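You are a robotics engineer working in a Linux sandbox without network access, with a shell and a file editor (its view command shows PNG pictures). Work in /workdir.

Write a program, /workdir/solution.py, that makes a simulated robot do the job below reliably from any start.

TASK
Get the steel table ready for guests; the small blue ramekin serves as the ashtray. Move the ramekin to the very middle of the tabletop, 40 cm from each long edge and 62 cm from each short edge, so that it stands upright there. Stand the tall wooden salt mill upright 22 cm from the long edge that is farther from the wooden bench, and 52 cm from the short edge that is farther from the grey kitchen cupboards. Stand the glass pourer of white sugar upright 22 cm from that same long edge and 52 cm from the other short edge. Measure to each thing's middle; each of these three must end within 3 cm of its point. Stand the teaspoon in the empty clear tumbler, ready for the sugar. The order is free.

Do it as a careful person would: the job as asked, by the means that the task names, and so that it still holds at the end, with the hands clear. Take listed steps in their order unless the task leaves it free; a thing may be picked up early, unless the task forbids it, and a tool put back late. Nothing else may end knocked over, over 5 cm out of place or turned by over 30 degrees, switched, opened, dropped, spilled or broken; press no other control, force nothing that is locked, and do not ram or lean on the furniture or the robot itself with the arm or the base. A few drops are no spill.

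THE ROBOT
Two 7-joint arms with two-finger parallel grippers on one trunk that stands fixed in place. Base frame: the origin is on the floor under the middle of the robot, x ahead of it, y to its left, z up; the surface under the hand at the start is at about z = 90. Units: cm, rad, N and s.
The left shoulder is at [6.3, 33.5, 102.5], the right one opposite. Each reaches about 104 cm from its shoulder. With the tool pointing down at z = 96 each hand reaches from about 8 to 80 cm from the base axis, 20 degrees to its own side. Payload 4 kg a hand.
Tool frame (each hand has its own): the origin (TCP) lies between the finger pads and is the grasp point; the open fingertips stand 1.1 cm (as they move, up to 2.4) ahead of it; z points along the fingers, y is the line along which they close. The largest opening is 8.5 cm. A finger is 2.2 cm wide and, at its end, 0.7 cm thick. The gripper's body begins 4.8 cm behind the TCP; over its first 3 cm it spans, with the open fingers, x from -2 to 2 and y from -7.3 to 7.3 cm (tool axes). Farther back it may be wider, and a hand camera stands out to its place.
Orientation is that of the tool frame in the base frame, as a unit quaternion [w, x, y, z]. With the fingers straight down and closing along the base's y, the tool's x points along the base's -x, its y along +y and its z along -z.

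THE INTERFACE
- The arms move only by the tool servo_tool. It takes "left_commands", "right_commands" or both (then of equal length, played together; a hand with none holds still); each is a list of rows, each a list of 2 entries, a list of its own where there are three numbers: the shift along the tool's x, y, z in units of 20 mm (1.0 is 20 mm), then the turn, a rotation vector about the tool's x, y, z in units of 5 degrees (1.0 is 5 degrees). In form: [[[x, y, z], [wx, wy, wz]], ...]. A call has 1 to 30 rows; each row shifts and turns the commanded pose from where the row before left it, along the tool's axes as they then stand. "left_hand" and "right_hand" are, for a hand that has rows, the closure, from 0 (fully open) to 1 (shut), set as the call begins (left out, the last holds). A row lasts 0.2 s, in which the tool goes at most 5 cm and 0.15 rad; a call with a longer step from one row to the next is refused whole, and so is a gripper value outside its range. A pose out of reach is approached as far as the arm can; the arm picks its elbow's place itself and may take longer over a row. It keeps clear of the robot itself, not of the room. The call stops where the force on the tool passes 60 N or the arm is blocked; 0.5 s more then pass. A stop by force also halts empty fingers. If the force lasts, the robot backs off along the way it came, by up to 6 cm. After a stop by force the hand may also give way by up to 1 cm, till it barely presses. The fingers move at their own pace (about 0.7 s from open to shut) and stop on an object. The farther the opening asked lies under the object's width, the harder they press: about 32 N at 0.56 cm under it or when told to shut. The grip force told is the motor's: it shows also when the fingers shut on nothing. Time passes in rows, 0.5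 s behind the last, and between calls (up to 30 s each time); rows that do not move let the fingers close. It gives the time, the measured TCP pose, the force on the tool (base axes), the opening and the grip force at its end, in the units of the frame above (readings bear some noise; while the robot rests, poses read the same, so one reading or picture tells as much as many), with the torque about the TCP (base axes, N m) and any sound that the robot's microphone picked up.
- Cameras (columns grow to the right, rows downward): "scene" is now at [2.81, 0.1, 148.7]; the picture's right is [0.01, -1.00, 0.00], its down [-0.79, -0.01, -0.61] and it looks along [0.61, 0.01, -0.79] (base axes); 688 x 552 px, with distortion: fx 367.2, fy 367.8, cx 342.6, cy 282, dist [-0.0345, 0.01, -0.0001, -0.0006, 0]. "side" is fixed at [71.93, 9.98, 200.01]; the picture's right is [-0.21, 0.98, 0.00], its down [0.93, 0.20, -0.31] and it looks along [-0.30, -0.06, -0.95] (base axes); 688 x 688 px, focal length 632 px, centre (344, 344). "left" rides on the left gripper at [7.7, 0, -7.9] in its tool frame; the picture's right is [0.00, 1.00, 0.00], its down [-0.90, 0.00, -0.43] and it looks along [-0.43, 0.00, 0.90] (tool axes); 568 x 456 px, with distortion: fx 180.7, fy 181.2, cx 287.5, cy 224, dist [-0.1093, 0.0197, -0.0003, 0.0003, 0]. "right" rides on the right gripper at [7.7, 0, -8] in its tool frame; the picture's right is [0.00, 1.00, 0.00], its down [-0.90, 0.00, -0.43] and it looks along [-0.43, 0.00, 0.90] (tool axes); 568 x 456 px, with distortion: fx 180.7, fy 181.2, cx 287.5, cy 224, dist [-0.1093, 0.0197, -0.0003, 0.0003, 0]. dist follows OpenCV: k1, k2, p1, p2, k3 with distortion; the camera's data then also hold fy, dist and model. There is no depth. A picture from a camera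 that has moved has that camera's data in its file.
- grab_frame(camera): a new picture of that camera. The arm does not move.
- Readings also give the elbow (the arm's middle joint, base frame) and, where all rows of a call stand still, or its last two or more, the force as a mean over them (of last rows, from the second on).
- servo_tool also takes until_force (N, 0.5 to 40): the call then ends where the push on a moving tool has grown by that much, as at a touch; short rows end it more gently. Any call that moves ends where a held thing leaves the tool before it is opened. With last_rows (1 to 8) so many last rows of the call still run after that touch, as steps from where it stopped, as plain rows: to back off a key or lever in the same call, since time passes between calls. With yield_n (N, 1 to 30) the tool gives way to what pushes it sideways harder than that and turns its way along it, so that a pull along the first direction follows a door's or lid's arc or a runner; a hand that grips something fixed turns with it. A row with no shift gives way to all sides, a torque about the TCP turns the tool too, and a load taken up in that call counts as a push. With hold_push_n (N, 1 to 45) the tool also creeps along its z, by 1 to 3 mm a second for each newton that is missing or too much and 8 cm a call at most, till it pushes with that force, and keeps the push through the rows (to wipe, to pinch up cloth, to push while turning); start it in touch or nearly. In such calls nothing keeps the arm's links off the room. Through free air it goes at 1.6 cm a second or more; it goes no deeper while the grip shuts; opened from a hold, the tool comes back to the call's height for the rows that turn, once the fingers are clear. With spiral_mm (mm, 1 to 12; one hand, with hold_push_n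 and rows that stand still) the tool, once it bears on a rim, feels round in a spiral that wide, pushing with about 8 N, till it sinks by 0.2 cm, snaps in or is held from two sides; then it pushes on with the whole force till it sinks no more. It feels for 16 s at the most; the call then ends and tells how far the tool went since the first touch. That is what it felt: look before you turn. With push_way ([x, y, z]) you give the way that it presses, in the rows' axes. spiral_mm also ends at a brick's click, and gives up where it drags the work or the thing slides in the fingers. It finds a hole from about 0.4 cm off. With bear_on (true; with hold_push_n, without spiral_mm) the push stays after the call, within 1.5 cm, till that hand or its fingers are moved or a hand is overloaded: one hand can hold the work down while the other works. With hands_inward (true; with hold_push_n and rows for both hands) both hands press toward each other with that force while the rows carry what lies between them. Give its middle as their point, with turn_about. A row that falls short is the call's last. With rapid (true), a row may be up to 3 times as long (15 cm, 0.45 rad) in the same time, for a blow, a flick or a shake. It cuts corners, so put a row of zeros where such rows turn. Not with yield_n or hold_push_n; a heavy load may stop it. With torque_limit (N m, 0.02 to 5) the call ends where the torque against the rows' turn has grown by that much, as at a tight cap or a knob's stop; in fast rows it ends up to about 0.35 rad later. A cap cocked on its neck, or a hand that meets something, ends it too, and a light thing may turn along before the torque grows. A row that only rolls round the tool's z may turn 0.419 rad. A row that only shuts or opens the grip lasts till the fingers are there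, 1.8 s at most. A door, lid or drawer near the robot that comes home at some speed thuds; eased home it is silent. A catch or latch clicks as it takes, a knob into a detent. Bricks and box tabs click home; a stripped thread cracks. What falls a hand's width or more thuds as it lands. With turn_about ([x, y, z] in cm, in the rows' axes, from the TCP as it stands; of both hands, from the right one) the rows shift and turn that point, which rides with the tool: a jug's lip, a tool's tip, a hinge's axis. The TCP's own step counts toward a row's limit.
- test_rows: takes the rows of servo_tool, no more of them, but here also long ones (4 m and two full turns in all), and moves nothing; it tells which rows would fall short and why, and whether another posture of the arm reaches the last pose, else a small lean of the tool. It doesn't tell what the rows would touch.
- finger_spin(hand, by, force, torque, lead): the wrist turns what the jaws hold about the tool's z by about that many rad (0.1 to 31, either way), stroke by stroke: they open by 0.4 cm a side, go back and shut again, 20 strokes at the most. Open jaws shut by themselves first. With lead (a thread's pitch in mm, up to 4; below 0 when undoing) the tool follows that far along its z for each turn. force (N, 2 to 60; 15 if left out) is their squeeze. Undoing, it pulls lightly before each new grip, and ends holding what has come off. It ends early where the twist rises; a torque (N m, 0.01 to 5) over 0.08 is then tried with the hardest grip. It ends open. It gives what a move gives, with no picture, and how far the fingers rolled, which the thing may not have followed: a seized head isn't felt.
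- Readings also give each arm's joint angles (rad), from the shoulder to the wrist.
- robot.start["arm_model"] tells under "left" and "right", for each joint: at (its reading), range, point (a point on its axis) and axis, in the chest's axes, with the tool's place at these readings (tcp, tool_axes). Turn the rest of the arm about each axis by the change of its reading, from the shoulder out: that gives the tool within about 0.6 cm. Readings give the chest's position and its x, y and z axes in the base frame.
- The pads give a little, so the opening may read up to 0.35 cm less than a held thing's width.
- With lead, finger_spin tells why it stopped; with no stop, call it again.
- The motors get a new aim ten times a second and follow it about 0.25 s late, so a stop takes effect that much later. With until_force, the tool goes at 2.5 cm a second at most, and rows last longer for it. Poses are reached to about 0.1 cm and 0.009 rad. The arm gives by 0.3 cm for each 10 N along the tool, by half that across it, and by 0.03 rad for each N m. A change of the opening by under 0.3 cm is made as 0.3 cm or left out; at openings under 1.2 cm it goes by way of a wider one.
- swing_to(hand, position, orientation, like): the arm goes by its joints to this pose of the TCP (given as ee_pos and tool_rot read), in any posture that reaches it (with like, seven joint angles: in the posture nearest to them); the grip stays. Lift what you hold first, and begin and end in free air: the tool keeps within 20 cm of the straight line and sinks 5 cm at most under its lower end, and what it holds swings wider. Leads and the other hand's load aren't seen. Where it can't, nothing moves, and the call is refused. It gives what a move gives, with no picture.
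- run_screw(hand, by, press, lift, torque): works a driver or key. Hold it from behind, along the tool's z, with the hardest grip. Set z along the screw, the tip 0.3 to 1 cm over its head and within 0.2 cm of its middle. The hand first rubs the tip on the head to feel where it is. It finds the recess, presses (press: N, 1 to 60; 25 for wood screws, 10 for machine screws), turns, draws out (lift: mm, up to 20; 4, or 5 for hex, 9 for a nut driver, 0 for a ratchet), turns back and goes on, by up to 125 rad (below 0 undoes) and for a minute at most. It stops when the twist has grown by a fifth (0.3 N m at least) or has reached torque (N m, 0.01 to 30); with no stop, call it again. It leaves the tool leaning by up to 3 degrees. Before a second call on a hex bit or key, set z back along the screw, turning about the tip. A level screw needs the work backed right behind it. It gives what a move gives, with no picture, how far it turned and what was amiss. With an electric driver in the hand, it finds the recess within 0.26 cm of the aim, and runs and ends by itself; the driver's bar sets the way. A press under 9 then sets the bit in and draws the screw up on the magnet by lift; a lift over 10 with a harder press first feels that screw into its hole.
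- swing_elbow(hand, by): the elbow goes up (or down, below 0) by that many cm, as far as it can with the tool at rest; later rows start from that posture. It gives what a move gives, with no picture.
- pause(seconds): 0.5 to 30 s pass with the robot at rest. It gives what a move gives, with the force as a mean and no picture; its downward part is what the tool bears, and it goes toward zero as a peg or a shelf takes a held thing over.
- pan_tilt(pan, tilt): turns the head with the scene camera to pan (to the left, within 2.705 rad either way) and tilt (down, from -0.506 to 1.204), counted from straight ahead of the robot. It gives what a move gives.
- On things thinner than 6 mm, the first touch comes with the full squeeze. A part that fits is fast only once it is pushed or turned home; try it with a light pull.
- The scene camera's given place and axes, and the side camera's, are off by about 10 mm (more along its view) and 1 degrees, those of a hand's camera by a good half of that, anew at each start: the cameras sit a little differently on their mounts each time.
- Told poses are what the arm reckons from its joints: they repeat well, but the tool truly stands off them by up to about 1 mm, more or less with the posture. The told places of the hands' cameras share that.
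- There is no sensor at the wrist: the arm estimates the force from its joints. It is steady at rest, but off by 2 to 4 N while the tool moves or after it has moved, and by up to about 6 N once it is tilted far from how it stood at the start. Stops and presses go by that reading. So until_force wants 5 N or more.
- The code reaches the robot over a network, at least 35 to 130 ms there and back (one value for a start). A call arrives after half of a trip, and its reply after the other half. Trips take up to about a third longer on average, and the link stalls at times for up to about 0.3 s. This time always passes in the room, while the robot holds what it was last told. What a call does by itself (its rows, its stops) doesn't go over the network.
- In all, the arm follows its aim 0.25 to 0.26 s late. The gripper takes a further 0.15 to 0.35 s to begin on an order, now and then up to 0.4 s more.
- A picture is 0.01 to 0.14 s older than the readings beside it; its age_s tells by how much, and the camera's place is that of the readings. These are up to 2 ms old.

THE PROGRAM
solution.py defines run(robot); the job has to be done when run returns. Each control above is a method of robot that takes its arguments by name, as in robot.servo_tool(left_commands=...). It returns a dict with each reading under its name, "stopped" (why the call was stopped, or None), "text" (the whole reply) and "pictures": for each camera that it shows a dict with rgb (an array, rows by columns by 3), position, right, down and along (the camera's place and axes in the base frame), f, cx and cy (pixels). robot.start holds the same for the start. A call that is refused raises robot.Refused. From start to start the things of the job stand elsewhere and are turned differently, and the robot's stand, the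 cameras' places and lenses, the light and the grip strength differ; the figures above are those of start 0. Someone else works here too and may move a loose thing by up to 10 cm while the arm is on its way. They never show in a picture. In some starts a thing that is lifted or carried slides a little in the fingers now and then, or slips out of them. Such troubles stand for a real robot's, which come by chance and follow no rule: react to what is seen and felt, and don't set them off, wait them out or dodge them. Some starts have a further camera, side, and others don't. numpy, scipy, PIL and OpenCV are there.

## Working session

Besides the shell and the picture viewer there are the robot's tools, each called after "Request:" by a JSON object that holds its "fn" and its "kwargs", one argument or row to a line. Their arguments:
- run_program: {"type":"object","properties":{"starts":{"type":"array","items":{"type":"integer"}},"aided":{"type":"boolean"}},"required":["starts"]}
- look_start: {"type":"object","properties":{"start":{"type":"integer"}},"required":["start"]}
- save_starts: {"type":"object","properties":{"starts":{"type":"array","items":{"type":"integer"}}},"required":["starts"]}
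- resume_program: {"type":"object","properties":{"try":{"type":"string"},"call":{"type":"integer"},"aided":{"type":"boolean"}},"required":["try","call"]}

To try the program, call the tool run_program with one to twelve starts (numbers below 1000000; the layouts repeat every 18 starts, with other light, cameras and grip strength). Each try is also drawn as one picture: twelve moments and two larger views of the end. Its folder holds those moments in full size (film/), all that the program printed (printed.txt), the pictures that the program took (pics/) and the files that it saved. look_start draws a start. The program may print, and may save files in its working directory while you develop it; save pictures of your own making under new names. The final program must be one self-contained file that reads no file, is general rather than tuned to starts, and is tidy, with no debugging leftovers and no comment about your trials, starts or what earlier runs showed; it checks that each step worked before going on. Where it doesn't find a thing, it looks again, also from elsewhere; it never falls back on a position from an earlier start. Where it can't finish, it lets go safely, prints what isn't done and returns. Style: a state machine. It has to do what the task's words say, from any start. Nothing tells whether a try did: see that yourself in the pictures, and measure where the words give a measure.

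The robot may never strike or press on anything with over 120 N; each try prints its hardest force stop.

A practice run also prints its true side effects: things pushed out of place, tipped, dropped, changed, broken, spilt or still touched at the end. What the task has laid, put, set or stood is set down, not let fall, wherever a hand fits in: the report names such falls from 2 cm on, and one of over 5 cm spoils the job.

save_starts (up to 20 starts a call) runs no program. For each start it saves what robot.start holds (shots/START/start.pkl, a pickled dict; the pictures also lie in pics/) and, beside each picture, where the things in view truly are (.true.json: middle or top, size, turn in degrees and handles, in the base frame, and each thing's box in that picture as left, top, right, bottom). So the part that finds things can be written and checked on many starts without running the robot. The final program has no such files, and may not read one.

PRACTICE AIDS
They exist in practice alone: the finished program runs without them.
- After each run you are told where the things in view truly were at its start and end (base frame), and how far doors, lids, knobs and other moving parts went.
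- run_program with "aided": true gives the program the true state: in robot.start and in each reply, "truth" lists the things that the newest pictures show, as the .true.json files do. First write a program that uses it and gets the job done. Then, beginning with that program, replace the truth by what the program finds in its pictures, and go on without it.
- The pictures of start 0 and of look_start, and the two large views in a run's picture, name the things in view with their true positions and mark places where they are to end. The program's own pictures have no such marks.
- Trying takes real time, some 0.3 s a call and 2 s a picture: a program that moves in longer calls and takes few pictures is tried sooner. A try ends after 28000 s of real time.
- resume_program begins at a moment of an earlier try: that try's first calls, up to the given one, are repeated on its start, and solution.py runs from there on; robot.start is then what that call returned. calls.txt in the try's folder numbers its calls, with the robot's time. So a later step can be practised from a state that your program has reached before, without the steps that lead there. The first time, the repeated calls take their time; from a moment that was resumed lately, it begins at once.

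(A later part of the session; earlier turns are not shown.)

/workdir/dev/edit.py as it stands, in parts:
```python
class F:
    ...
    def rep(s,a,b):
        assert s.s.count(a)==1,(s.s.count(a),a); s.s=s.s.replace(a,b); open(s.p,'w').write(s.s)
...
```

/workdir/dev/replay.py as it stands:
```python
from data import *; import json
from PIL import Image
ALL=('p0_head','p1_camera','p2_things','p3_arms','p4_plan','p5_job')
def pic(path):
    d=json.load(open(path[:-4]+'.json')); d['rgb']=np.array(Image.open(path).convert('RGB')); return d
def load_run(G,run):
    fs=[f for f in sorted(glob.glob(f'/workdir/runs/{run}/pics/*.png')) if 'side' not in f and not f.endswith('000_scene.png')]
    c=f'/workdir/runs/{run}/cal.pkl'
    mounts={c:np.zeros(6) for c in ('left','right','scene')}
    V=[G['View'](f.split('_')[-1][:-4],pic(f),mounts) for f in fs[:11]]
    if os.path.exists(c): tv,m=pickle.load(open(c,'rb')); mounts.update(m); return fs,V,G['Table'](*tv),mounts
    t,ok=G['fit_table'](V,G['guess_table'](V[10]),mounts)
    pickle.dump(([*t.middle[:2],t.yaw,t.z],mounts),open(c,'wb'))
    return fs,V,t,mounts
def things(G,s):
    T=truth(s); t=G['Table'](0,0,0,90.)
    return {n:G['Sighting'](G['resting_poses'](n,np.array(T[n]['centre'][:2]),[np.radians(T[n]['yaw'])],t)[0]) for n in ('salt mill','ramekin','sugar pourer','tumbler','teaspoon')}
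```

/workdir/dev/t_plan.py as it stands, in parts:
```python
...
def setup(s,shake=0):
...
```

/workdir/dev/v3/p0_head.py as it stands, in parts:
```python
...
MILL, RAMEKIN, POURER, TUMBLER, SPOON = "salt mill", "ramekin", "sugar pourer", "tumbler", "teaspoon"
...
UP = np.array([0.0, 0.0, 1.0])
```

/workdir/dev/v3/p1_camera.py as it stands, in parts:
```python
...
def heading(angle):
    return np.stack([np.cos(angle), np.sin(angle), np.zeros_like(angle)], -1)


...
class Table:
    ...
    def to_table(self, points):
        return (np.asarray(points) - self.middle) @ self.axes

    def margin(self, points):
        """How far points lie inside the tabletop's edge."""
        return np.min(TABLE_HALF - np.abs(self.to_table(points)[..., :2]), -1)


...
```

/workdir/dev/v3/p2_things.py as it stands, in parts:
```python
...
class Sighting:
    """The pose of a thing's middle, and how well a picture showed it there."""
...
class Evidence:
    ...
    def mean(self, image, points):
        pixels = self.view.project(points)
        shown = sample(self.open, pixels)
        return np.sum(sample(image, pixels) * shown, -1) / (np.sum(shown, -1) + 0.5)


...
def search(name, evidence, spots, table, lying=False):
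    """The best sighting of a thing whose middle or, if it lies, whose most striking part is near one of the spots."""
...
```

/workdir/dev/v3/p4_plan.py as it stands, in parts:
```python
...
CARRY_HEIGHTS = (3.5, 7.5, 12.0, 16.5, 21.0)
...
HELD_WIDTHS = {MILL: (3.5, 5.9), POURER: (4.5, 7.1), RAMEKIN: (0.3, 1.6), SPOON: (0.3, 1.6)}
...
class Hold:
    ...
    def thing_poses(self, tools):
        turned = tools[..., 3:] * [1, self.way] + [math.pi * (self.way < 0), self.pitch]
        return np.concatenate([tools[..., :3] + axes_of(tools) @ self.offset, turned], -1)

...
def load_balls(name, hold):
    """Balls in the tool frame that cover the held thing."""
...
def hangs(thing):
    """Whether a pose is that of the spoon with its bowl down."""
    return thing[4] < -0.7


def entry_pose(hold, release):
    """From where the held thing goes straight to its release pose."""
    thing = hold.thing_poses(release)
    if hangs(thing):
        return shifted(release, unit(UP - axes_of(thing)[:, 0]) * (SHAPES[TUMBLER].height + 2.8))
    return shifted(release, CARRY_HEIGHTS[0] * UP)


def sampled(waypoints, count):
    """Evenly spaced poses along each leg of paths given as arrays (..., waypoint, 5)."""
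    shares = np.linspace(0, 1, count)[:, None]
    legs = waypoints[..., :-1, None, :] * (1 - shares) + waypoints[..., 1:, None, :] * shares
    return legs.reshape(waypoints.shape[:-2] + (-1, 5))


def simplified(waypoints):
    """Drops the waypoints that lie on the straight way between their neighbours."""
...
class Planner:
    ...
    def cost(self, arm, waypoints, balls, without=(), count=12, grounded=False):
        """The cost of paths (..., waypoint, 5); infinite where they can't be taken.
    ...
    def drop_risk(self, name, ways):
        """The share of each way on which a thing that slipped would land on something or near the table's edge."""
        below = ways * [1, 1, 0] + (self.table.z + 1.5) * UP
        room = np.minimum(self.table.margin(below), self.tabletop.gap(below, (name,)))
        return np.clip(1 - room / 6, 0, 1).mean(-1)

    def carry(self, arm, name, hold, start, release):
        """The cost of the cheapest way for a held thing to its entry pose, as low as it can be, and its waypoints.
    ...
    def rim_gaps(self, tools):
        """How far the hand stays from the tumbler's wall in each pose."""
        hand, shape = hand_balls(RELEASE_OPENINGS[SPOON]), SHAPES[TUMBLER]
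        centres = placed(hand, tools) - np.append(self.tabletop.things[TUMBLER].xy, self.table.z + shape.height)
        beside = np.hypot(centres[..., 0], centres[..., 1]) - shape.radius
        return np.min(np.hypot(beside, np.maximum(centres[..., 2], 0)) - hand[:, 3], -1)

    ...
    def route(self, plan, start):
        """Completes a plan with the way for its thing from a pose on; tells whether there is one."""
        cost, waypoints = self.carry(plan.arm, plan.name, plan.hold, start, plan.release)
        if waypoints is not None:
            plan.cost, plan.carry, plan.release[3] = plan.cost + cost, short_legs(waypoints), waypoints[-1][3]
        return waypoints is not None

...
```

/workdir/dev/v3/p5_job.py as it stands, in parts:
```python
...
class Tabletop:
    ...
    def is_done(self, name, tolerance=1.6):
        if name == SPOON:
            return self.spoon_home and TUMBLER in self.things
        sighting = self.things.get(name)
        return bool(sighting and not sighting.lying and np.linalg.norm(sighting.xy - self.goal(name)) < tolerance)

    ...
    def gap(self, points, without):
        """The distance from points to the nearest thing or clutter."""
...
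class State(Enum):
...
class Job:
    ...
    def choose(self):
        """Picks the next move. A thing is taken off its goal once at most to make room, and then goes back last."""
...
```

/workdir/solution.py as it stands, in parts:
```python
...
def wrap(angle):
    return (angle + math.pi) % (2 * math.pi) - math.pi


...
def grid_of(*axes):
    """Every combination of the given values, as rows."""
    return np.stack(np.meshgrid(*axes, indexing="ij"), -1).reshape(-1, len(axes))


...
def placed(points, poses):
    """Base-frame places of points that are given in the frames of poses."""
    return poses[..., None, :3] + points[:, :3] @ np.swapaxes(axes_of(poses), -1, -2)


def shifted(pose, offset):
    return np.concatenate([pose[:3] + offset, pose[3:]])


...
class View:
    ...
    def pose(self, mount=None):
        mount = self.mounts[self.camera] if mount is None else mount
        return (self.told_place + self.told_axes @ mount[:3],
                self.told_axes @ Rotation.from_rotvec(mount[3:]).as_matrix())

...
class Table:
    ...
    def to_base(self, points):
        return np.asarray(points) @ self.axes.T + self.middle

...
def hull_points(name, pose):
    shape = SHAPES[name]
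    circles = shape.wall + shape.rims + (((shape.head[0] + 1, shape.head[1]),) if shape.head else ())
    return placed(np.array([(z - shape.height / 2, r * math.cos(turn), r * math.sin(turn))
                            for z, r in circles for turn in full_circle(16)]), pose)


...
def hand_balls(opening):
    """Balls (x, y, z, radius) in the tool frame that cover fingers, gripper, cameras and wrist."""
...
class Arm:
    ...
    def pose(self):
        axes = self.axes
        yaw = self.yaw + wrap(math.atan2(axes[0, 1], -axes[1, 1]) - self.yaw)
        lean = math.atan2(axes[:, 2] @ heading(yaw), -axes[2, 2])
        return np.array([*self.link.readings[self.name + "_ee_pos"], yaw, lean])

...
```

View /tmp/a.png

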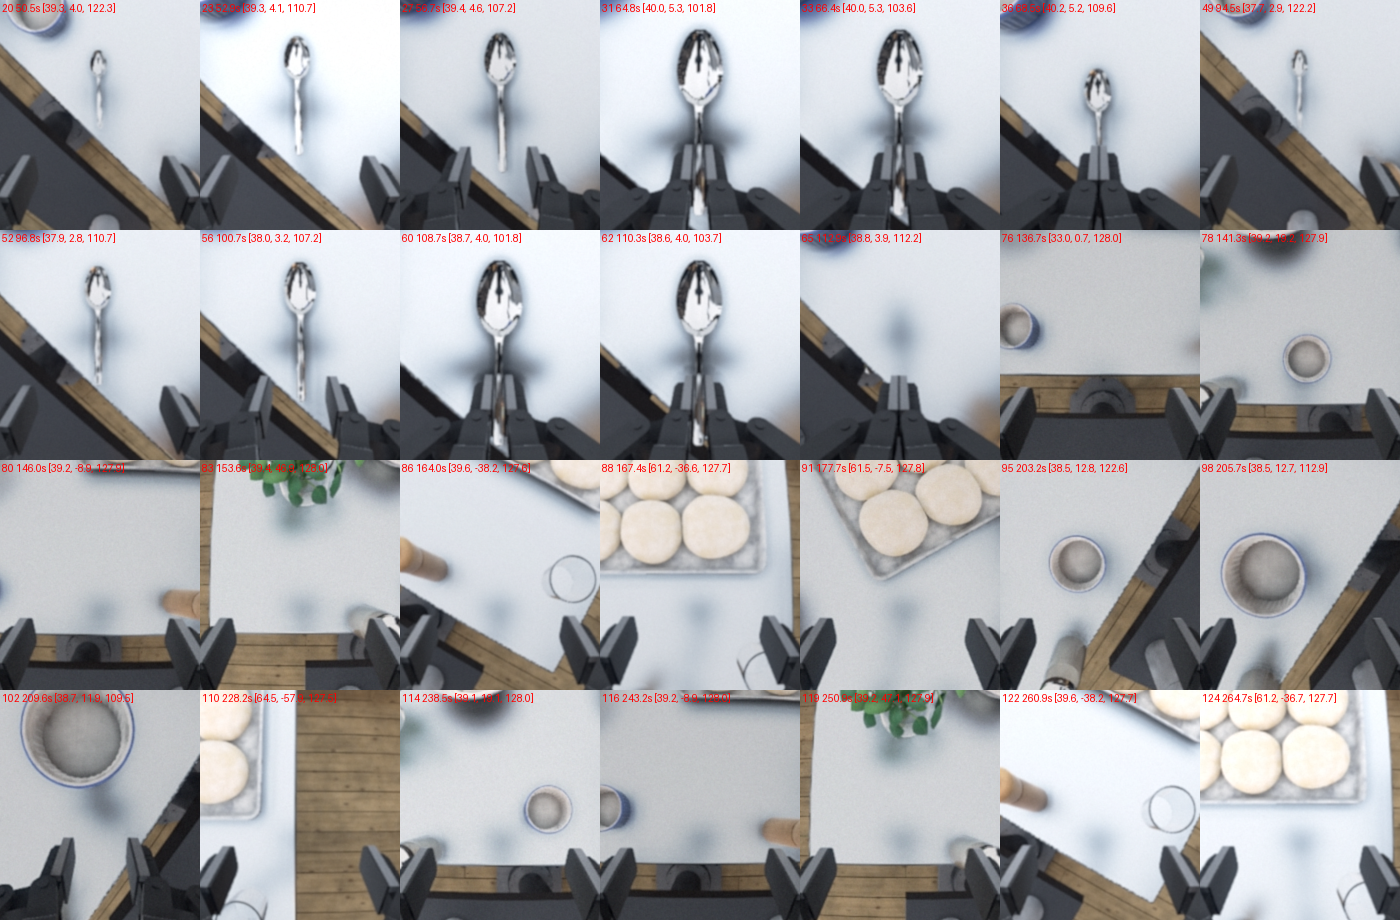

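View /workdir/runs/024_start121/film.png

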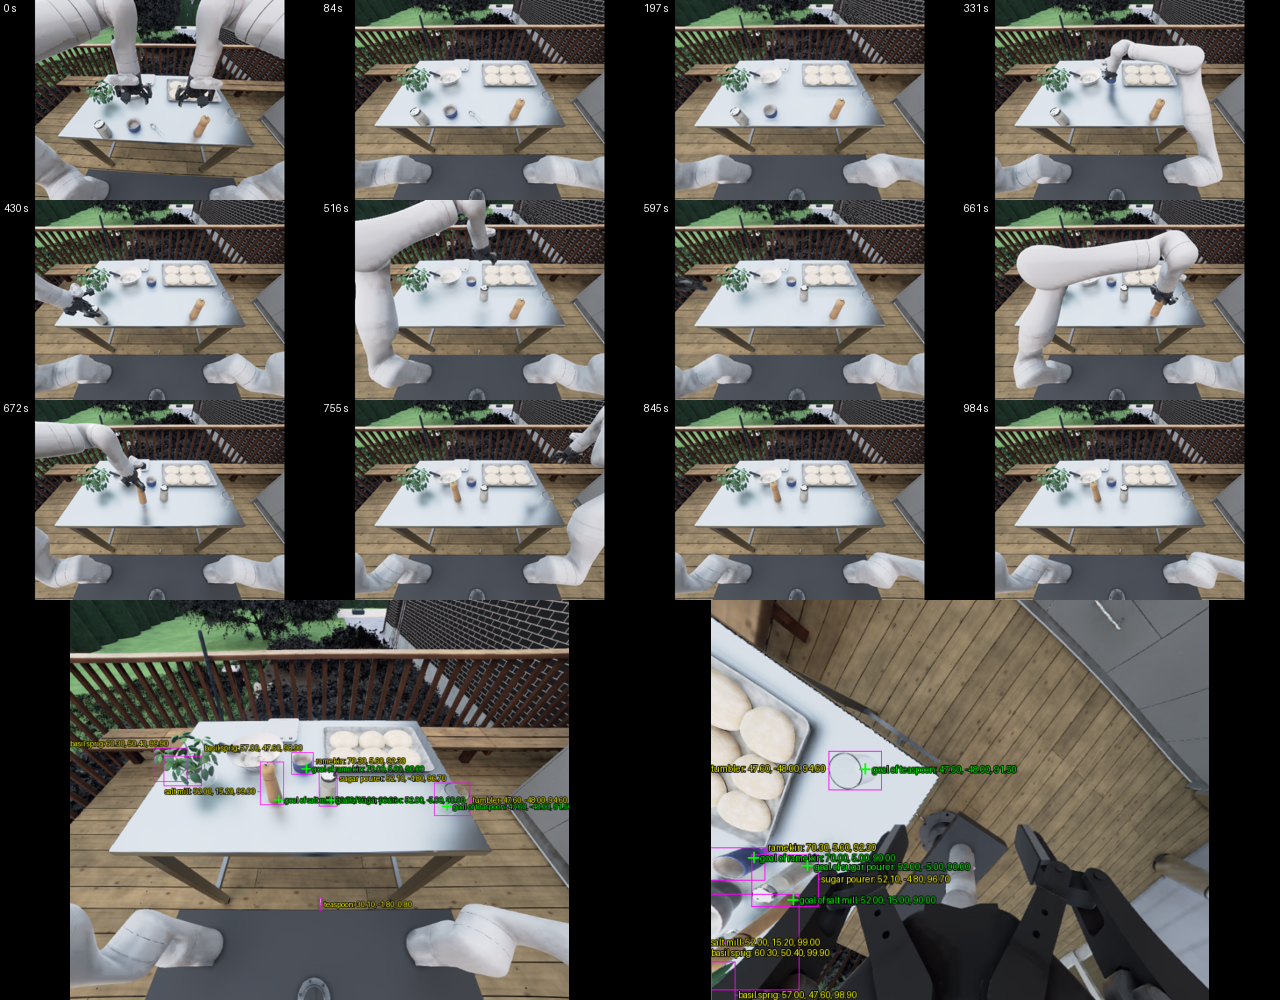

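```bash
cd /workdir; python3 - <<'EOF'
import glob,re
for f in sorted(glob.glob('runs/*/log.txt')):
    L=open(f).read().split('\n'); name=None
    for i,l in enumerate(L):
        m=re.search(r'PLAN (salt mill|ramekin|sugar pourer|teaspoon)',l)
        if m: name=m.group(1)
        if 'State.RISE' in l:
            legs=[x for x in L[:i] if ' leg ' in x or ' shut ' in x][-2:]
            k=0
            for x in reversed(L[:i]):
                if ' shut ' in x: t0=float(x.split()[0]); break
                k+=' leg ' in x
            at=[re.search(r'at \[(.*?)\]',x).group(1).split() for x in legs]
            nxt=next((x for x in L[i:] if ' seen ' in x and re.search(name[:3]+r'\(',x)),'')
            m=re.search(name[:3]+r'\((.*?)\)',nxt)
            print(f[5:17],name[:3],'leg',k,'t',round(float(l.split()[0])-t0,1),[[round(float(v),1) for v in a] for a in at],'->',m and m.group(1))
EOF
grep -c slipped runs/*/printed.txt | grep -v ':0' | tr '\n' ' '; ls -d runs/* | wc -l
```

```text
009_start48/ tea leg 3 t 5.1 [[37.4, 8.4, 96.6, 2.9, -0.0], [38.8, 1.5, 98.3, 2.8, -0.1]] -> 37.9 4.8 159/0 s0.46
009_start48/ tea leg 4 t 8.8 [[42.9, -18.0, 104.3, 2.4, -0.2], [44.6, -27.0, 107.0, 2.3, -0.5]] -> 44.1 -32.5 151/0 s0.70
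009_start51/ tea leg 3 t 5.9 [[45.0, 8.7, 96.7, 1.5, 0.2], [46.8, 0.3, 99.2, 1.5, 0.0]] -> 46.4 2.1 85/0 s0.54
009_start56/ tea leg 6 t 13.7 [[45.1, -22.0, 102.8, 1.9, -0.3], [47.6, -32.9, 105.9, 1.9, -0.6]] -> 49.2 -41.8 93/0 s0.53
010_start60/ tea leg 2 t 3.4 [[34.6, 9.3, 94.4, -0.9, 0.2], [34.8, 9.4, 100.5, -0.9, 0.2]] -> 34.9 10.5 309/0 s0.45
010_start65/ sal leg 3 t 5.9 [[38.0, -17.3, 107.4, -1.8, 0.4], [42.7, -6.0, 108.4, -1.8, 0.4]] -> 41.0 -12.6 s0.84
010_start71/ tea leg 6 t 15.6 [[45.4, -11.5, 100.4, -1.4, -0.3], [50.9, -23.1, 104.0, -1.6, -0.5]] -> 50.4 -16.0 266/0 s0.61
015_start72/ sug leg 3 t 6.6 [[40.8, 19.6, 103.8, 0.3, 0.3], [41.9, 10.4, 103.9, 0.3, 0.4]] -> 39.7 13.5 s0.72
015_start72/ sug leg 3 t 6.7 [[39.8, 13.5, 103.8, 0.5, 0.3], [42.5, 6.9, 104.7, 0.5, 0.4]] -> 43.8 14.2 289/0 s0.76
015_start77/ tea leg 2 t 3.4 [[43.4, -10.0, 94.4, -0.9, 0.2], [43.2, -10.0, 99.2, -0.9, 0.2]] -> 44.5 -11.3 -50/0 s0.61
015_start79/ tea leg 2 t 4.0 [[39.1, -3.6, 94.4, -0.0, 0.2], [39.6, -3.6, 105.0, 0.0, 0.2]] -> 34.6 -3.8 -1/0 s0.71
019_start97/ sug leg 5 t 13.5 [[36.5, 9.0, 103.9, -0.8, 0.3], [36.9, -1.6, 104.1, -0.8, 0.3]] -> 34.8 0.9 s0.74
020_start87/ tea leg 2 t 4.6 [[44.4, 8.9, 94.3, 1.4, -0.0], [44.6, 9.1, 105.0, 1.4, -0.0]] -> 44.8 8.3 83/0 s0.52
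020_start95/ sal leg 6 t 14.4 [[47.1, 4.7, 111.3, -0.8, 0.5], [51.6, 9.3, 111.3, -0.8, 0.5]] -> 46.5 -5.4 285/0 s0.61
021_start64/ sal leg 2 t 3.6 [[40.7, -15.8, 95.0, -0.8, -0.4], [40.7, -15.5, 97.5, -0.8, -0.4]] -> 40.9 -15.5 316/0 s0.70
runs/009_start48/printed.txt:2 runs/009_start51/printed.txt:1 runs/009_start56/printed.txt:1 runs/010_start60/printed.txt:1 runs/010_start65/printed.txt:1 runs/010_start71/printed.txt:1 runs/015_start72/printed.txt:2 runs/015_start77/printed.txt:1 runs/015_start79/printed.txt:1 runs/017_start84/printed.txt:1 runs/017_start86/printed.txt:3 runs/017_start87/printed.txt:2 runs/017_start89/printed.txt:1 runs/018_start107/printed.txt:1 runs/019_start97/printed.txt:1 runs/020_start87/printed.txt:1 runs/020_start95/printed.txt:1 runs/021_start64/printed.txt:1 runs/023_start110/printed.txt:1 runs/023_start114/printed.txt:1 runs/023_start115/printed.txt:1 runs/023_start118/printed.txt:4 runs/024_start121/printed.txt:2 runs/024_start129/printed.txt:1 147
```

```bash
cd /workdir/dev; cat t_plan.py; cat build.sh; grep -n "def drop_risk" -A48 p4_plan.py
```

```text
from replay import *; import time
G=lib(ALL); G['debug']=lambda *a:None; globals().update({k:v for k,v in G.items() if k!="__name__"})
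np.set_printoptions(precision=1,suppress=True,linewidth=200)
class Rb:
    Refused=RuntimeError
    def test_rows(s,**k): return {'text':''}
def setup(s,shake=0):
    T=truth(s); t=Table(*T['steel table']['top'][:2],0,90.)
    rb=Rb(); rb.start=pickle.load(open(f'/workdir/shots/{s%18}/start.pkl','rb')); job=Job(rb); job.surveyed=True; link=job.link
    for a in link.arms:
        q=Rotation.from_matrix(axes_of(a.park)).as_quat(); link.readings[a.name+'_ee_pos']=a.park[:3]; link.readings[a.name+'_tool_rot']=[q[3],*q[:3]]; a.yaw=a.park[3]
    top=job.top=Tabletop(t,{}); top.things=things(G,s)
    rng=np.random.default_rng(s); a=rng.uniform(0,7,20000); r=np.sqrt(rng.uniform(0,1,20000)); c=np.c_[np.cos(a),np.sin(a),0*a]
    pts=t.to_base(np.vstack([c*11.8+(3.5,20.4,8),c*r[:,None]*11+(-8,41,18),rng.uniform((-8,-57,2),(32,-6,3.1),(90000,3)),rng.uniform((0,-6,2),(1,-5,2.1),(900,3))]))
    if os.path.exists(f'cloud{s}.pkl'):
        tv,pts=pickle.load(open(f'cloud{s}.pkl','rb')); t=top.table=Table(*tv)
    top.map_clutter(pts)
    while shake:
        n=list(SHAPES)[rng.integers(5)] if shake==1 else MILL; p=top.things[n].pose.copy(); p[:2]+=rng.uniform(4,10)*heading(rng.uniform(0,7))[:2]; p[3]+=rng.uniform(-.5,.5)
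        if shake==2: p=resting_poses(n,p[:2],[rng.uniform(0,7)],t,True)[0]
        H=hull_points(n,p)
        if top.gap(H,(n,)).min()>1.5 and t.margin(H).min()>1: top.things[n]=Sighting(p); break
    return job
if __name__=='__main__':
  for s in eval(sys.argv[1]):
    job=setup(s,int(sys.argv[2]) if len(sys.argv)>2 else 0); top=job.top; out=[]; t0=time.time()
    while job.choose()==State.APPROACH:
        job.surveyed=True; p=job.plan; end=p.hold.thing_poses(p.release)
        if hangs(end): del top.things[SPOON]; top.spoon_home=True
        else: top.things[p.name]=Sighting(end)
        out.append(f"{p.name[:3]}{'' if top.is_done(p.name) else '*SPARE'} {p.arm.name[0]}{np.degrees(p.grip.lean):.0f}/{p.grip.side} up{max(c[2] for c in p.carry)-p.grasp[2]:.0f} c{p.cost:.0f}")
    left=[n for n in job.tries if not top.is_done(n)]
    print(s,' | '.join(out),'STUCK %s'%left if left else '',round(time.time()-t0))
#!/bin/bash
cd /workdir/dev
cat p0_head.py p1_camera.py p2_things.py p3_arms.py p4_plan.py p5_job.py > ../solution.py
if [ "$1" = final ]; then python3 strip.py; else cat debug.py >> ../solution.py; fi
python3 -m py_compile ../solution.py
191:    def drop_risk(self, name, ways):
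192-        """The share of each way on which a thing that slipped would land on something or near the table's edge."""
193-        below = ways * [1, 1, 0] + (self.table.z + 1.5) * UP
194-        room = np.minimum(self.table.margin(below), self.tabletop.gap(below, (name,)))
195-        return np.clip(1 - room / 6, 0, 1).mean(-1)
196-
197-    def carry(self, arm, name, hold, start, release):
198-        """The cost of the cheapest way for a held thing to its entry pose, as low as it can be, and its waypoints.
199-
200-        The thing may rise straight up from whatever it rests against."""
201-        load, entry = load_balls(name, hold), entry_pose(hold, release)
202-        balls = np.concatenate([hand_balls(HELD_WIDTHS[name][1]), load])
203-        untouched = balls[self.tabletop.gap(placed(balls, start), (name,)) > balls[:, 3] + self.least_gap]
204-        floor = start[2] - (hull_points(name, hold.thing_poses(start))[:, 2].min() - self.table.z)
205-        corners = self.table.to_base(grid_of(np.arange(-35.0, 0, 7), np.arange(-49.0, 50, 7), [0.0]))[:, :2]
206-        corners = np.vstack([(start[:2] + entry[:2]) / 2, corners])
207-        first, second = (np.linalg.norm(corners - pose[:2], axis=1) + 0.1 for pose in (start, entry))
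208-        detour = first + second - first[0] - second[0]
209-        corners, first, second, detour = (values[detour < 30] for values in (corners, first, second, detour))
210-        tilted = abs(entry[4] - start[4]) > 0.3
211-        best = np.inf, None
212-        for lift, turns, late in itertools.product(CARRY_HEIGHTS, (0, -1, 1), (False, True)[:1 + tilted]):
213-            end = np.array([*entry[:3], start[3] + wrap(entry[3] - start[3]) + turns * 2 * math.pi, entry[4]])
214-            base = (0.5 if name == SPOON else 2.0) * (lift - CARRY_HEIGHTS[0]) + abs(end[3] - start[3])
215-            if base >= best[0] or abs(end[3] - start[3]) > 5.5:
216-                continue
217-            rise, sink = (shifted(pose, max(floor + lift - pose[2], 0) * UP) for pose in (start, end))
218-            middles = rise + (sink - rise) * (first / (first + second))[:, None]
219-            middles[:, :2] = corners
220-            if late:
221-                middles[:, 2::2] = rise[2::2]
222-            routes = np.array([[rise, middle, sink] for middle in middles])
223-            aloft = (first + second) * (middles[:, 2] - rise[2]) + second * (sink[2] - rise[2])
224-            costs = self.cost(arm, routes, balls, (name,), 18) + 0.2 * detour + 0.5 * (detour > 0) + 0.006 * aloft
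225-            costs += 10 * self.drop_risk(name, hold.thing_poses(sampled(routes, 9))[..., :3])
226-            costs += base + max(self.cost(arm, [start, rise], untouched, (name,), grounded=True),
227-                                self.cost(arm, [sink, end], balls, (name,), grounded=True)) / 4
228-            if costs.min() < best[0]:
229-                best = costs.min(), simplified([start, *routes[costs.argmin()], end])
230-        return best
231-
232-    def rim_gaps(self, tools):
233-        """How far the hand stays from the tumbler's wall in each pose."""
234-        hand, shape = hand_balls(RELEASE_OPENINGS[SPOON]), SHAPES[TUMBLER]
235-        centres = placed(hand, tools) - np.append(self.tabletop.things[TUMBLER].xy, self.table.z + shape.height)
236-        beside = np.hypot(centres[..., 0], centres[..., 1]) - shape.radius
237-        return np.min(np.hypot(beside, np.maximum(centres[..., 2], 0)) - hand[:, 3], -1)
238-
239-    def releases(self, arm, name, hold, targets):
```

```bash
cd /workdir/dev; cat > t_risk.py <<'EOF'
from t_plan import *
def risk(top,p):
    way=np.array([p.grasp,*p.carry]); legs=np.diff(way,axis=0)
    dur=np.maximum(np.linalg.norm(legs[:,:3],axis=1)/1.8,np.linalg.norm(legs[:,3:],axis=1)/.085)*.2+1.2
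    rng=np.random.default_rng(0); N=20000; k=rng.choice(len(dur),N,p=dur/dur.sum()); tools=way[k]+rng.uniform(0,1,(N,1))*legs[k]
    th=p.hold.thing_poses(tools); h=th[:,2]-p.hold.thing_poses(p.grasp)[2]
    if p.name==SPOON: d=rng.uniform(0,1,N)*(1+.65*h)
    else: d=np.where(rng.uniform(0,1,N)<(0 if p.name==RAMEKIN else np.clip(.05*h,0,1)),rng.uniform(7,20,N),rng.uniform(0,2,N))
    land=th[:,:3]*[1,1,0]+(top.table.z+1.5)*UP+d[:,None]*heading(rng.uniform(0,2*np.pi,N))
    off=top.table.margin(land)<1; on=~off&(top.gap(land,(p.name,))<1.5)
    return off.mean(),on.mean(),h.mean(),dur.sum()
tot={}
for s in eval(sys.argv[1]):
    job=setup(s,int(sys.argv[2]) if len(sys.argv)>2 else 0); top=job.top; out=[]; t0=time.time()
    while job.choose()==State.APPROACH:
        job.surveyed=True; p=job.plan; end=p.hold.thing_poses(p.release); r=risk(top,p); tot.setdefault(p.name,[]).append((*r,p.cost))
        if hangs(end): del top.things[SPOON]; top.spoon_home=True
        else: top.things[p.name]=Sighting(end)
        out.append(f"{p.name[:3]}{'' if top.is_done(p.name) else '*'} {p.arm.name[0]} l{p.carry[0][2]-p.grasp[2]:.0f} c{p.cost:.0f} off{100*r[0]:.0f} on{100*r[1]:.0f}")
    left=[n for n in job.tries if not top.is_done(n)]
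    print(s,' | '.join(out),'STUCK %s'%left if left else '',round(time.time()-t0),flush=True)
for n,v in tot.items(): print(n,len(v),'off%% %.2f on%% %.2f h %.1f t %.1f cost %.1f'%tuple(np.mean(v,0)*[100,100,1,1,1]))
EOF
(python3 t_risk.py "range(90,99)" > /tmp/p0.txt 2>&1 & python3 t_risk.py "range(99,108)" > /tmp/p1.txt 2>&1; wait); cat /tmp/p0.txt /tmp/p1.txt
```

```text
90 tea r l13 c10 off11 on3 | ram r l3 c12 off0 on0 | sal r l3 c0 off0 on3 | sug l l3 c1 off3 on1  7
91 tea r l13 c11 off1 on9 | ram r l3 c12 off0 on0 | sal r l3 c2 off0 on3 | sug l l3 c8 off2 on2  7
92 tea r l13 c9 off4 on6 | ram r l3 c16 off0 on0 | sal r l3 c0 off0 on3 | sug l l3 c3 off1 on2  6
93 ram r l3 c21 off0 on0 | sal r l3 c6 off2 on2 | tea r l4 c15 off0 on3 | sug r l3 c1 off3 on1  10
94 tea r l13 c9 off0 on6 | ram l l3 c12 off0 on0 | sal l l3 c2 off0 on4 | sug l l3 c1 off3 on1  6
95 ram l l3 c15 off0 on0 | sug l l3 c7 off0 on4 | tea r l9 c11 off1 on19 | sal l l3 c1 off2 on2  23
96 tea r l13 c10 off2 on5 | ram r l3 c18 off0 on0 | sal r l3 c0 off2 on1 | sug l l3 c5 off2 on2  7
97 tea r l13 c12 off4 on10 | ram r l3 c12 off0 on0 | sal r l3 c0 off0 on2 | sug r l3 c2 off3 on1  7
98 tea r l8 c12 off0 on7 | ram l l3 c11 off0 on0 | sal l l3 c8 off2 on1 | sug l l3 c1 off3 on1  7
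teaspoon 9 off% 2.52 on% 7.62 h 12.4 t 12.8 cost 10.9
ramekin 9 off% 0.00 on% 0.00 h 3.0 t 8.3 cost 14.3
salt mill 9 off% 1.01 on% 2.44 h 3.0 t 8.7 cost 2.2
sugar pourer 9 off% 2.14 on% 1.70 h 3.1 t 12.1 cost 3.2
99 tea r l13 c10 off7 on8 | ram r l3 c15 off0 on0 | sal r l3 c0 off0 on3 | sug l l3 c1 off2 on1  7
100 tea r l8 c10 off0 on7 | ram r l3 c14 off0 on0 | sal l l3 c1 off3 on0 | sug l l3 c3 off3 on2  6
101 ram r l7 c51 off0 on18 | tea r l8 c15 off22 on9 | sal l l3 c0 off1 on1 | sug r l3 c1 off2 on1  32
102 tea r l11 c15 off11 on10 | ram r l3 c17 off0 on0 | sal r l3 c0 off1 on1 | sug l l3 c3 off2 on1  8
103 tea r l13 c11 off1 on8 | ram l l3 c15 off0 on0 | sal l l3 c0 off2 on1 | sug r l3 c1 off3 on1  7
104 tea r l13 c11 off1 on4 | ram r l3 c12 off0 on0 | sal r l3 c0 off0 on3 | sug l l3 c8 off2 on2  7
105 tea r l13 c9 off0 on8 | ram r l3 c13 off0 on0 | sal r l3 c5 off2 on2 | sug l l3 c5 off2 on2  7
106 ram r l3 c15 off0 on0 | sal r l3 c7 off2 on9 | tea r l13 c11 off0 on8 | sug l l3 c1 off2 on1  17
107 tea r l4 c11 off0 on4 | ram r l3 c11 off0 on0 | sal r l3 c2 off0 on3 | sug l l3 c18 off2 on2  24
teaspoon 9 off% 4.67 on% 7.32 h 12.9 t 14.5 cost 11.5
ramekin 9 off% 0.00 on% 2.04 h 3.5 t 11.4 cost 18.0
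salt mill 9 off% 1.24 on% 2.47 h 2.9 t 8.0 cost 1.8
sugar pourer 9 off% 2.26 on% 1.55 h 3.1 t 12.4 cost 4.6
```

```bash
cd /workdir/dev; cat edit.py; python3 - <<'EOF'
s=open('p4_plan.py').read()
a=s.index('    def drop_risk('); b=s.index('    def rim_gaps(')
new='''    def drop_risk(self, name, hold, routes, floor):
        """The cost of a slip along each route. From higher up a thing bounces farther, at worst off the table."""
        tools = sampled(routes, 8)
        heights, below = tools[..., 2] - floor, hold.thing_poses(tools)[..., :3] * [1, 1, 0] + (self.table.z + 1.5) * UP
        off, onto = (np.clip(1 - room / (4 + 0.6 * np.abs(heights)), 0, 1)
                     for room in (self.table.margin(below), self.tabletop.gap(below, (name,))))
        risks, steps = 0.8 * off + 0.2 * onto + 0.006 * heights, np.linalg.norm(np.diff(tools[..., :3], axis=1), axis=-1)
        return np.sum((risks[:, 1:] + risks[:, :-1]) / 2 * steps, -1)

    def carry(self, arm, name, hold, start, release):
        """The cost of the cheapest way for a held thing to its entry pose, as low as it can be, and its waypoints.

        The thing may rise straight up from whatever it rests against, and it goes by one corner. One that has to be
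        tilted does so evenly, or else keeps level as far as the corner and may climb there."""
        load, entry = load_balls(name, hold), entry_pose(hold, release)
        balls = np.concatenate([hand_balls(HELD_WIDTHS[name][1]), load])
        untouched = balls[self.tabletop.gap(placed(balls, start), (name,)) > balls[:, 3] + self.least_gap]
        floor = start[2] - (hull_points(name, hold.thing_poses(start))[:, 2].min() - self.table.z)
        corners = self.table.to_base(grid_of(np.arange(-35.0, 0, 7), np.arange(-49.0, 50, 7), [0.0]))[:, :2]
        corners = np.vstack([(start[:2] + entry[:2]) / 2, corners])
        first, second = (np.linalg.norm(corners - pose[:2], axis=1) + 0.1 for pose in (start, entry))
        detour = first + second - first[0] - second[0]
        corners, first, second, detour = (values[detour < 30] for values in (corners, first, second, detour))
        manners = ((False, 0), (True, 0), (True, 9.5)) if abs(entry[4] - start[4]) > 0.3 else ((False, 0),)
        best = np.inf, None
        for lift, turns, (level, climb) in itertools.product(CARRY_HEIGHTS, (0, -1, 1), manners):
            end = np.array([*entry[:3], start[3] + wrap(entry[3] - start[3]) + turns * 2 * math.pi, entry[4]])
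            base = (0.3 if name == SPOON else 2.0) * (lift - CARRY_HEIGHTS[0]) + abs(end[3] - start[3])
            if base >= best[0] or abs(end[3] - start[3]) > 5.5 or lift + climb > CARRY_HEIGHTS[-1]:
                continue
            rise, sink = (shifted(pose, max(floor + lift - pose[2], 0) * UP) for pose in (start, end))
            middles = rise + (sink - rise) * (first / (first + second))[:, None]
            middles[:, :2] = corners
            if level:
                middles[:, 2::2] = rise[2::2]
            routes = np.array([[start, rise, middle, shifted(middle, climb * UP), sink, end] for middle in middles])
            costs = self.cost(arm, routes[:, 1:-1], balls, (name,), 18) + 0.2 * detour + 0.5 * (detour > 0)
            costs += base + self.drop_risk(name, hold, routes, floor)
            costs += max(self.cost(arm, [start, rise], untouched, (name,), grounded=True),
                         self.cost(arm, [sink, end], balls, (name,), grounded=True)) / 4
            if costs.min() < best[0]:
                best = costs.min(), simplified(routes[costs.argmin()])
        return best

'''
open('p4_plan.py','w').write(s[:a]+new+s[b:])
EOF
(python3 t_risk.py "range(90,99)" > /tmp/p0.txt 2>&1 & python3 t_risk.py "range(99,108)" > /tmp/p1.txt 2>&1; wait); cat /tmp/p0.txt /tmp/p1.txt
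```

```text
class F:
    def __init__(s,p): s.p='/workdir/dev/'+p; s.s=open(s.p).read()
    def rep(s,a,b):
        assert s.s.count(a)==1,(s.s.count(a),a); s.s=s.s.replace(a,b); open(s.p,'w').write(s.s)
    def between(s,a,b,new):
        i=s.s.index(a); j=s.s.index(b,i); s.s=s.s[:i]+new+s.s[j:]; open(s.p,'w').write(s.s)
90 tea r l4 c13 off3 on4 | ram r l3 c12 off0 on0 | sal r l3 c1 off0 on3 | sug l l3 c2 off3 on1  9
91 tea r l4 c10 off0 on9 | ram r l3 c13 off0 on0 | sal r l3 c2 off0 on3 | sug l l3 c9 off2 on2  9
92 tea r l4 c11 off1 on8 | ram r l3 c16 off0 on0 | sal r l3 c1 off0 on3 | sug l l3 c4 off1 on2  8
93 ram r l3 c22 off0 on0 | sal r l3 c7 off2 on2 | tea r l4 c14 off0 on4 | sug r l3 c2 off3 on1  14
94 tea r l4 c7 off0 on6 | ram l l3 c12 off0 on0 | sal l l3 c2 off0 on4 | sug l l3 c2 off3 on1  8
95 ram l l3 c16 off0 on0 | sug l l3 c8 off0 on4 | tea r l8 c9 off0 on18 | sal l l3 c2 off2 on2  30
96 tea r l4 c8 off0 on5 | ram r l3 c19 off0 on0 | sal r l3 c1 off2 on1 | sug l l3 c6 off2 on2  10
97 tea r l4 c17 off3 on10 | ram r l3 c12 off0 on0 | sal r l3 c1 off0 on2 | sug l l3 c3 off2 on1  9
98 tea r l4 c11 off0 on8 | ram l l3 c11 off0 on0 | sal l l3 c9 off2 on1 | sug l l3 c2 off3 on1  10
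teaspoon 9 off% 0.80 on% 7.89 h 9.2 t 14.9 cost 11.2
ramekin 9 off% 0.00 on% 0.00 h 3.0 t 8.3 cost 14.8
salt mill 9 off% 1.01 on% 2.44 h 3.0 t 8.7 cost 3.0
sugar pourer 9 off% 2.01 on% 1.73 h 3.1 t 12.0 cost 4.2
99 tea r l4 c11 off0 on9 | ram r l3 c16 off0 on0 | sal r l3 c1 off0 on3 | sug l l3 c2 off2 on1  9
100 tea r l4 c9 off0 on7 | ram r l3 c15 off0 on0 | sal l l3 c3 off3 on0 | sug l l3 c4 off1 on2  8
101 ram r l7 c54 off0 on18 | sal l l3 c1 off1 on1 | tea r l4 c14 off2 on7 | sug r l3 c2 off2 on1  47
102 sug r l3 c4 off0 on4 | ram r l3 c17 off0 on0 | sal l l3 c1 off1 on3 | tea r l4 c10 off0 on7  53
103 tea r l4 c12 off0 on3 | ram l l3 c15 off0 on0 | sal l l3 c1 off2 on1 | sug r l3 c5 off3 on1  9
104 tea r l4 c12 off0 on4 | ram r l3 c12 off0 on0 | sal r l3 c1 off0 on3 | sug l l3 c9 off2 on2  9
105 tea r l4 c8 off0 on7 | ram r l3 c14 off0 on0 | sal r l3 c6 off2 on2 | sug l l3 c7 off2 on2  8
106 ram r l3 c16 off0 on0 | sal r l3 c9 off2 on9 | tea r l4 c8 off0 on9 | sug l l3 c2 off2 on1  22
107 tea r l4 c11 off0 on5 | ram r l3 c12 off0 on0 | sal r l3 c3 off0 on3 | sug l l3 c19 off2 on2  32
teaspoon 9 off% 0.23 on% 6.62 h 8.8 t 15.9 cost 10.5
ramekin 9 off% 0.00 on% 2.04 h 3.5 t 11.1 cost 19.0
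salt mill 9 off% 1.23 on% 2.63 h 2.9 t 7.9 cost 2.7
sugar pourer 9 off% 1.85 on% 1.90 h 3.1 t 12.0 cost 5.9
```

```bash
cd /workdir/dev; python3 - <<'EOF'
from edit import F
f=F('p4_plan.py')
f.rep('''        tools = sampled(routes, 8)
        heights, below = tools[..., 2] - floor, hold.thing_poses(tools)[..., :3] * [1, 1, 0] + (self.table.z + 1.5) * UP
''','''        tools = sampled(routes, 8)
        heights, steps = tools[..., 2] - floor, np.linalg.norm(np.diff(tools[..., :3], axis=1), axis=-1)
        below = hold.thing_poses(tools)[..., :3] * [1, 1, 0] + (self.table.z + 1.5) * UP
''')
f.rep('''        risks, steps = 0.8 * off + 0.2 * onto + 0.006 * heights, np.linalg.norm(np.diff(tools[..., :3], axis=1), axis=-1)
''','''        risks = 0.8 * off + 0.2 * onto + 0.006 * heights
''')
EOF
awk 'length>120' p4_plan.py; nohup sh -c 'python3 t_roll.py "range(0,108,2)" > /tmp/r0.txt 2>&1 & python3 t_roll.py "range(1,108,2)" > /tmp/r1.txt 2>&1; wait; python3 t_plan.py "range(36,108,2)" 1 > /tmp/p0.txt 2>&1 & python3 t_plan.py "range(37,108,2)" 1 > /tmp/p1.txt 2>&1; wait; echo done > /tmp/reg_done' >/dev/null 2>&1 &
rm -f /tmp/reg_done; sleep 570; wc -l /tmp/r?.txt
```

```text
  54 /tmp/r0.txt
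  54 /tmp/r1.txt
 108 total
```

```bash
for i in $(seq 56); do [ -f /tmp/reg_done ] && break; sleep 10; done; wc -l /tmp/r?.txt /tmp/p?.txt; grep -E "STUCK|Error" /tmp/r?.txt /tmp/p?.txt
```

```text
  54 /tmp/r0.txt
  54 /tmp/r1.txt
  36 /tmp/p0.txt
   0 /tmp/p1.txt
  12 /tmp/p2.txt
 156 total
/tmp/r0.txt:64 tea [-16.9 -37.4] 378 ram sug sal STUCK ['teaspoon'] 11
/tmp/r1.txt:29 sal [-11.1  10.6] 106 sug STUCK ['salt mill'] 8
/tmp/r1.txt:95 sal [-13.7  17.4] 91  STUCK ['salt mill'] 5
/tmp/r1.txt:97 sal [-26.4 -28.5] 270 sug STUCK ['salt mill'] 7
/tmp/p2.txt:51 tea r10/1 up19 c10 | sug r20/1 up3 c0 | ram r28/1 up3 c11 STUCK ['salt mill'] 14
/tmp/p2.txt:52 ram r20/1 up3 c12 | tea r10/1 up19 c11 | sug l20/1 up3 c0 STUCK ['salt mill'] 15
/tmp/p2.txt:53 tea r0/1 up19 c11 | ram r28/1 up7 c31 | sug r36/1 up7 c45 STUCK ['salt mill'] 12
/tmp/p2.txt:57 ram r28/1 up7 c27 | sug*SPARE l20/1 up3 c0 STUCK ['teaspoon', 'salt mill', 'sugar pourer'] 102
/tmp/p2.txt:58 tea r10/1 up19 c9 | sug l20/1 up3 c25 | ram*SPARE l20/1 up3 c0 | ram*SPARE l20/1 up4 c0 | ram*SPARE l20/-1 up4 c0 | ram*SPARE l20/-1 up4 c0 | ram*SPARE l20/-1 up4 c0 | ram*SPARE l20/-1 up4 c0 | ram*SPARE l20/-1 up4 c0 | ram*SPARE l20/-1 up4 c0 | ram*SPARE l20/-1 up4 c0 | ram*SPARE l20/-1 up4 c0 STUCK ['ramekin', 'salt mill'] 165
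```

```bash
ls -l /tmp/p2.txt; for i in $(seq 56); do [ -f /tmp/reg_done ] && break; sleep 10; done; wc -l /tmp/p[01].txt; grep -E "STUCK|Error|SPARE" /tmp/p[01].txt | cut -c1-220; awk '$NF>60' /tmp/p[01].txt | wc -l
```

```text
-rw-r--r-- 1 agent agent 1289 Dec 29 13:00 /tmp/p2.txt
  36 /tmp/p0.txt
  36 /tmp/p1.txt
  72 total
/tmp/p0.txt:98 ram l12/1 up3 c16 | sal r20/1 up3 c7 | sug l20/1 up3 c5 | sal*SPARE l20/1 up4 c0 | tea r20/1 up19 c25 | sal l20/1 up4 c0  70
/tmp/p0.txt:104 tea r-12/-1 up20 c22 | ram r20/1 up3 c14 | sug*SPARE r20/1 up3 c0 | sal l20/1 up3 c1 | sug l20/1 up4 c2  17
/tmp/p1.txt:41 ram r36/1 up3 c25 | tea r10/1 up19 c8 | sal r28/1 up3 c2 | sug*SPARE l20/1 up3 c9 | sug*SPARE l20/1 up4 c0 STUCK ['sugar pourer'] 22
1
```

```bash
cd /workdir/dev; python3 - <<'EOF'
from t_plan import *
a,b=setup(41,0).top,setup(41,1).top
for n in a.things: print(n,a.table.to_table(a.things[n].pose[:3]),b.table.to_table(b.things[n].pose[:3]))
EOF
./build.sh
```

```text
salt mill [-32.6 -30.7   9. ] [-32.6 -30.7   9. ]
ramekin [-30.4  37.8   2.3] [-30.4  37.8   2.3]
sugar pourer [-15.8  20.5   6.8] [-15.8  20.5   6.8]
tumbler [-13.5 -20.5   4.6] [-13.  -10.9   4.6]
teaspoon [-30.5 -16.6   0.7] [-30.5 -16.6   0.7]
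```

```bash
cd /workdir/dev; ./build.sh final && cp ../solution.py final_v4.py && mkdir -p v4 && cp p?_*.py v4/ && diff final_v3.py final_v4.py | wc -l
```

```text
long lines: [] lines 1667
56
```

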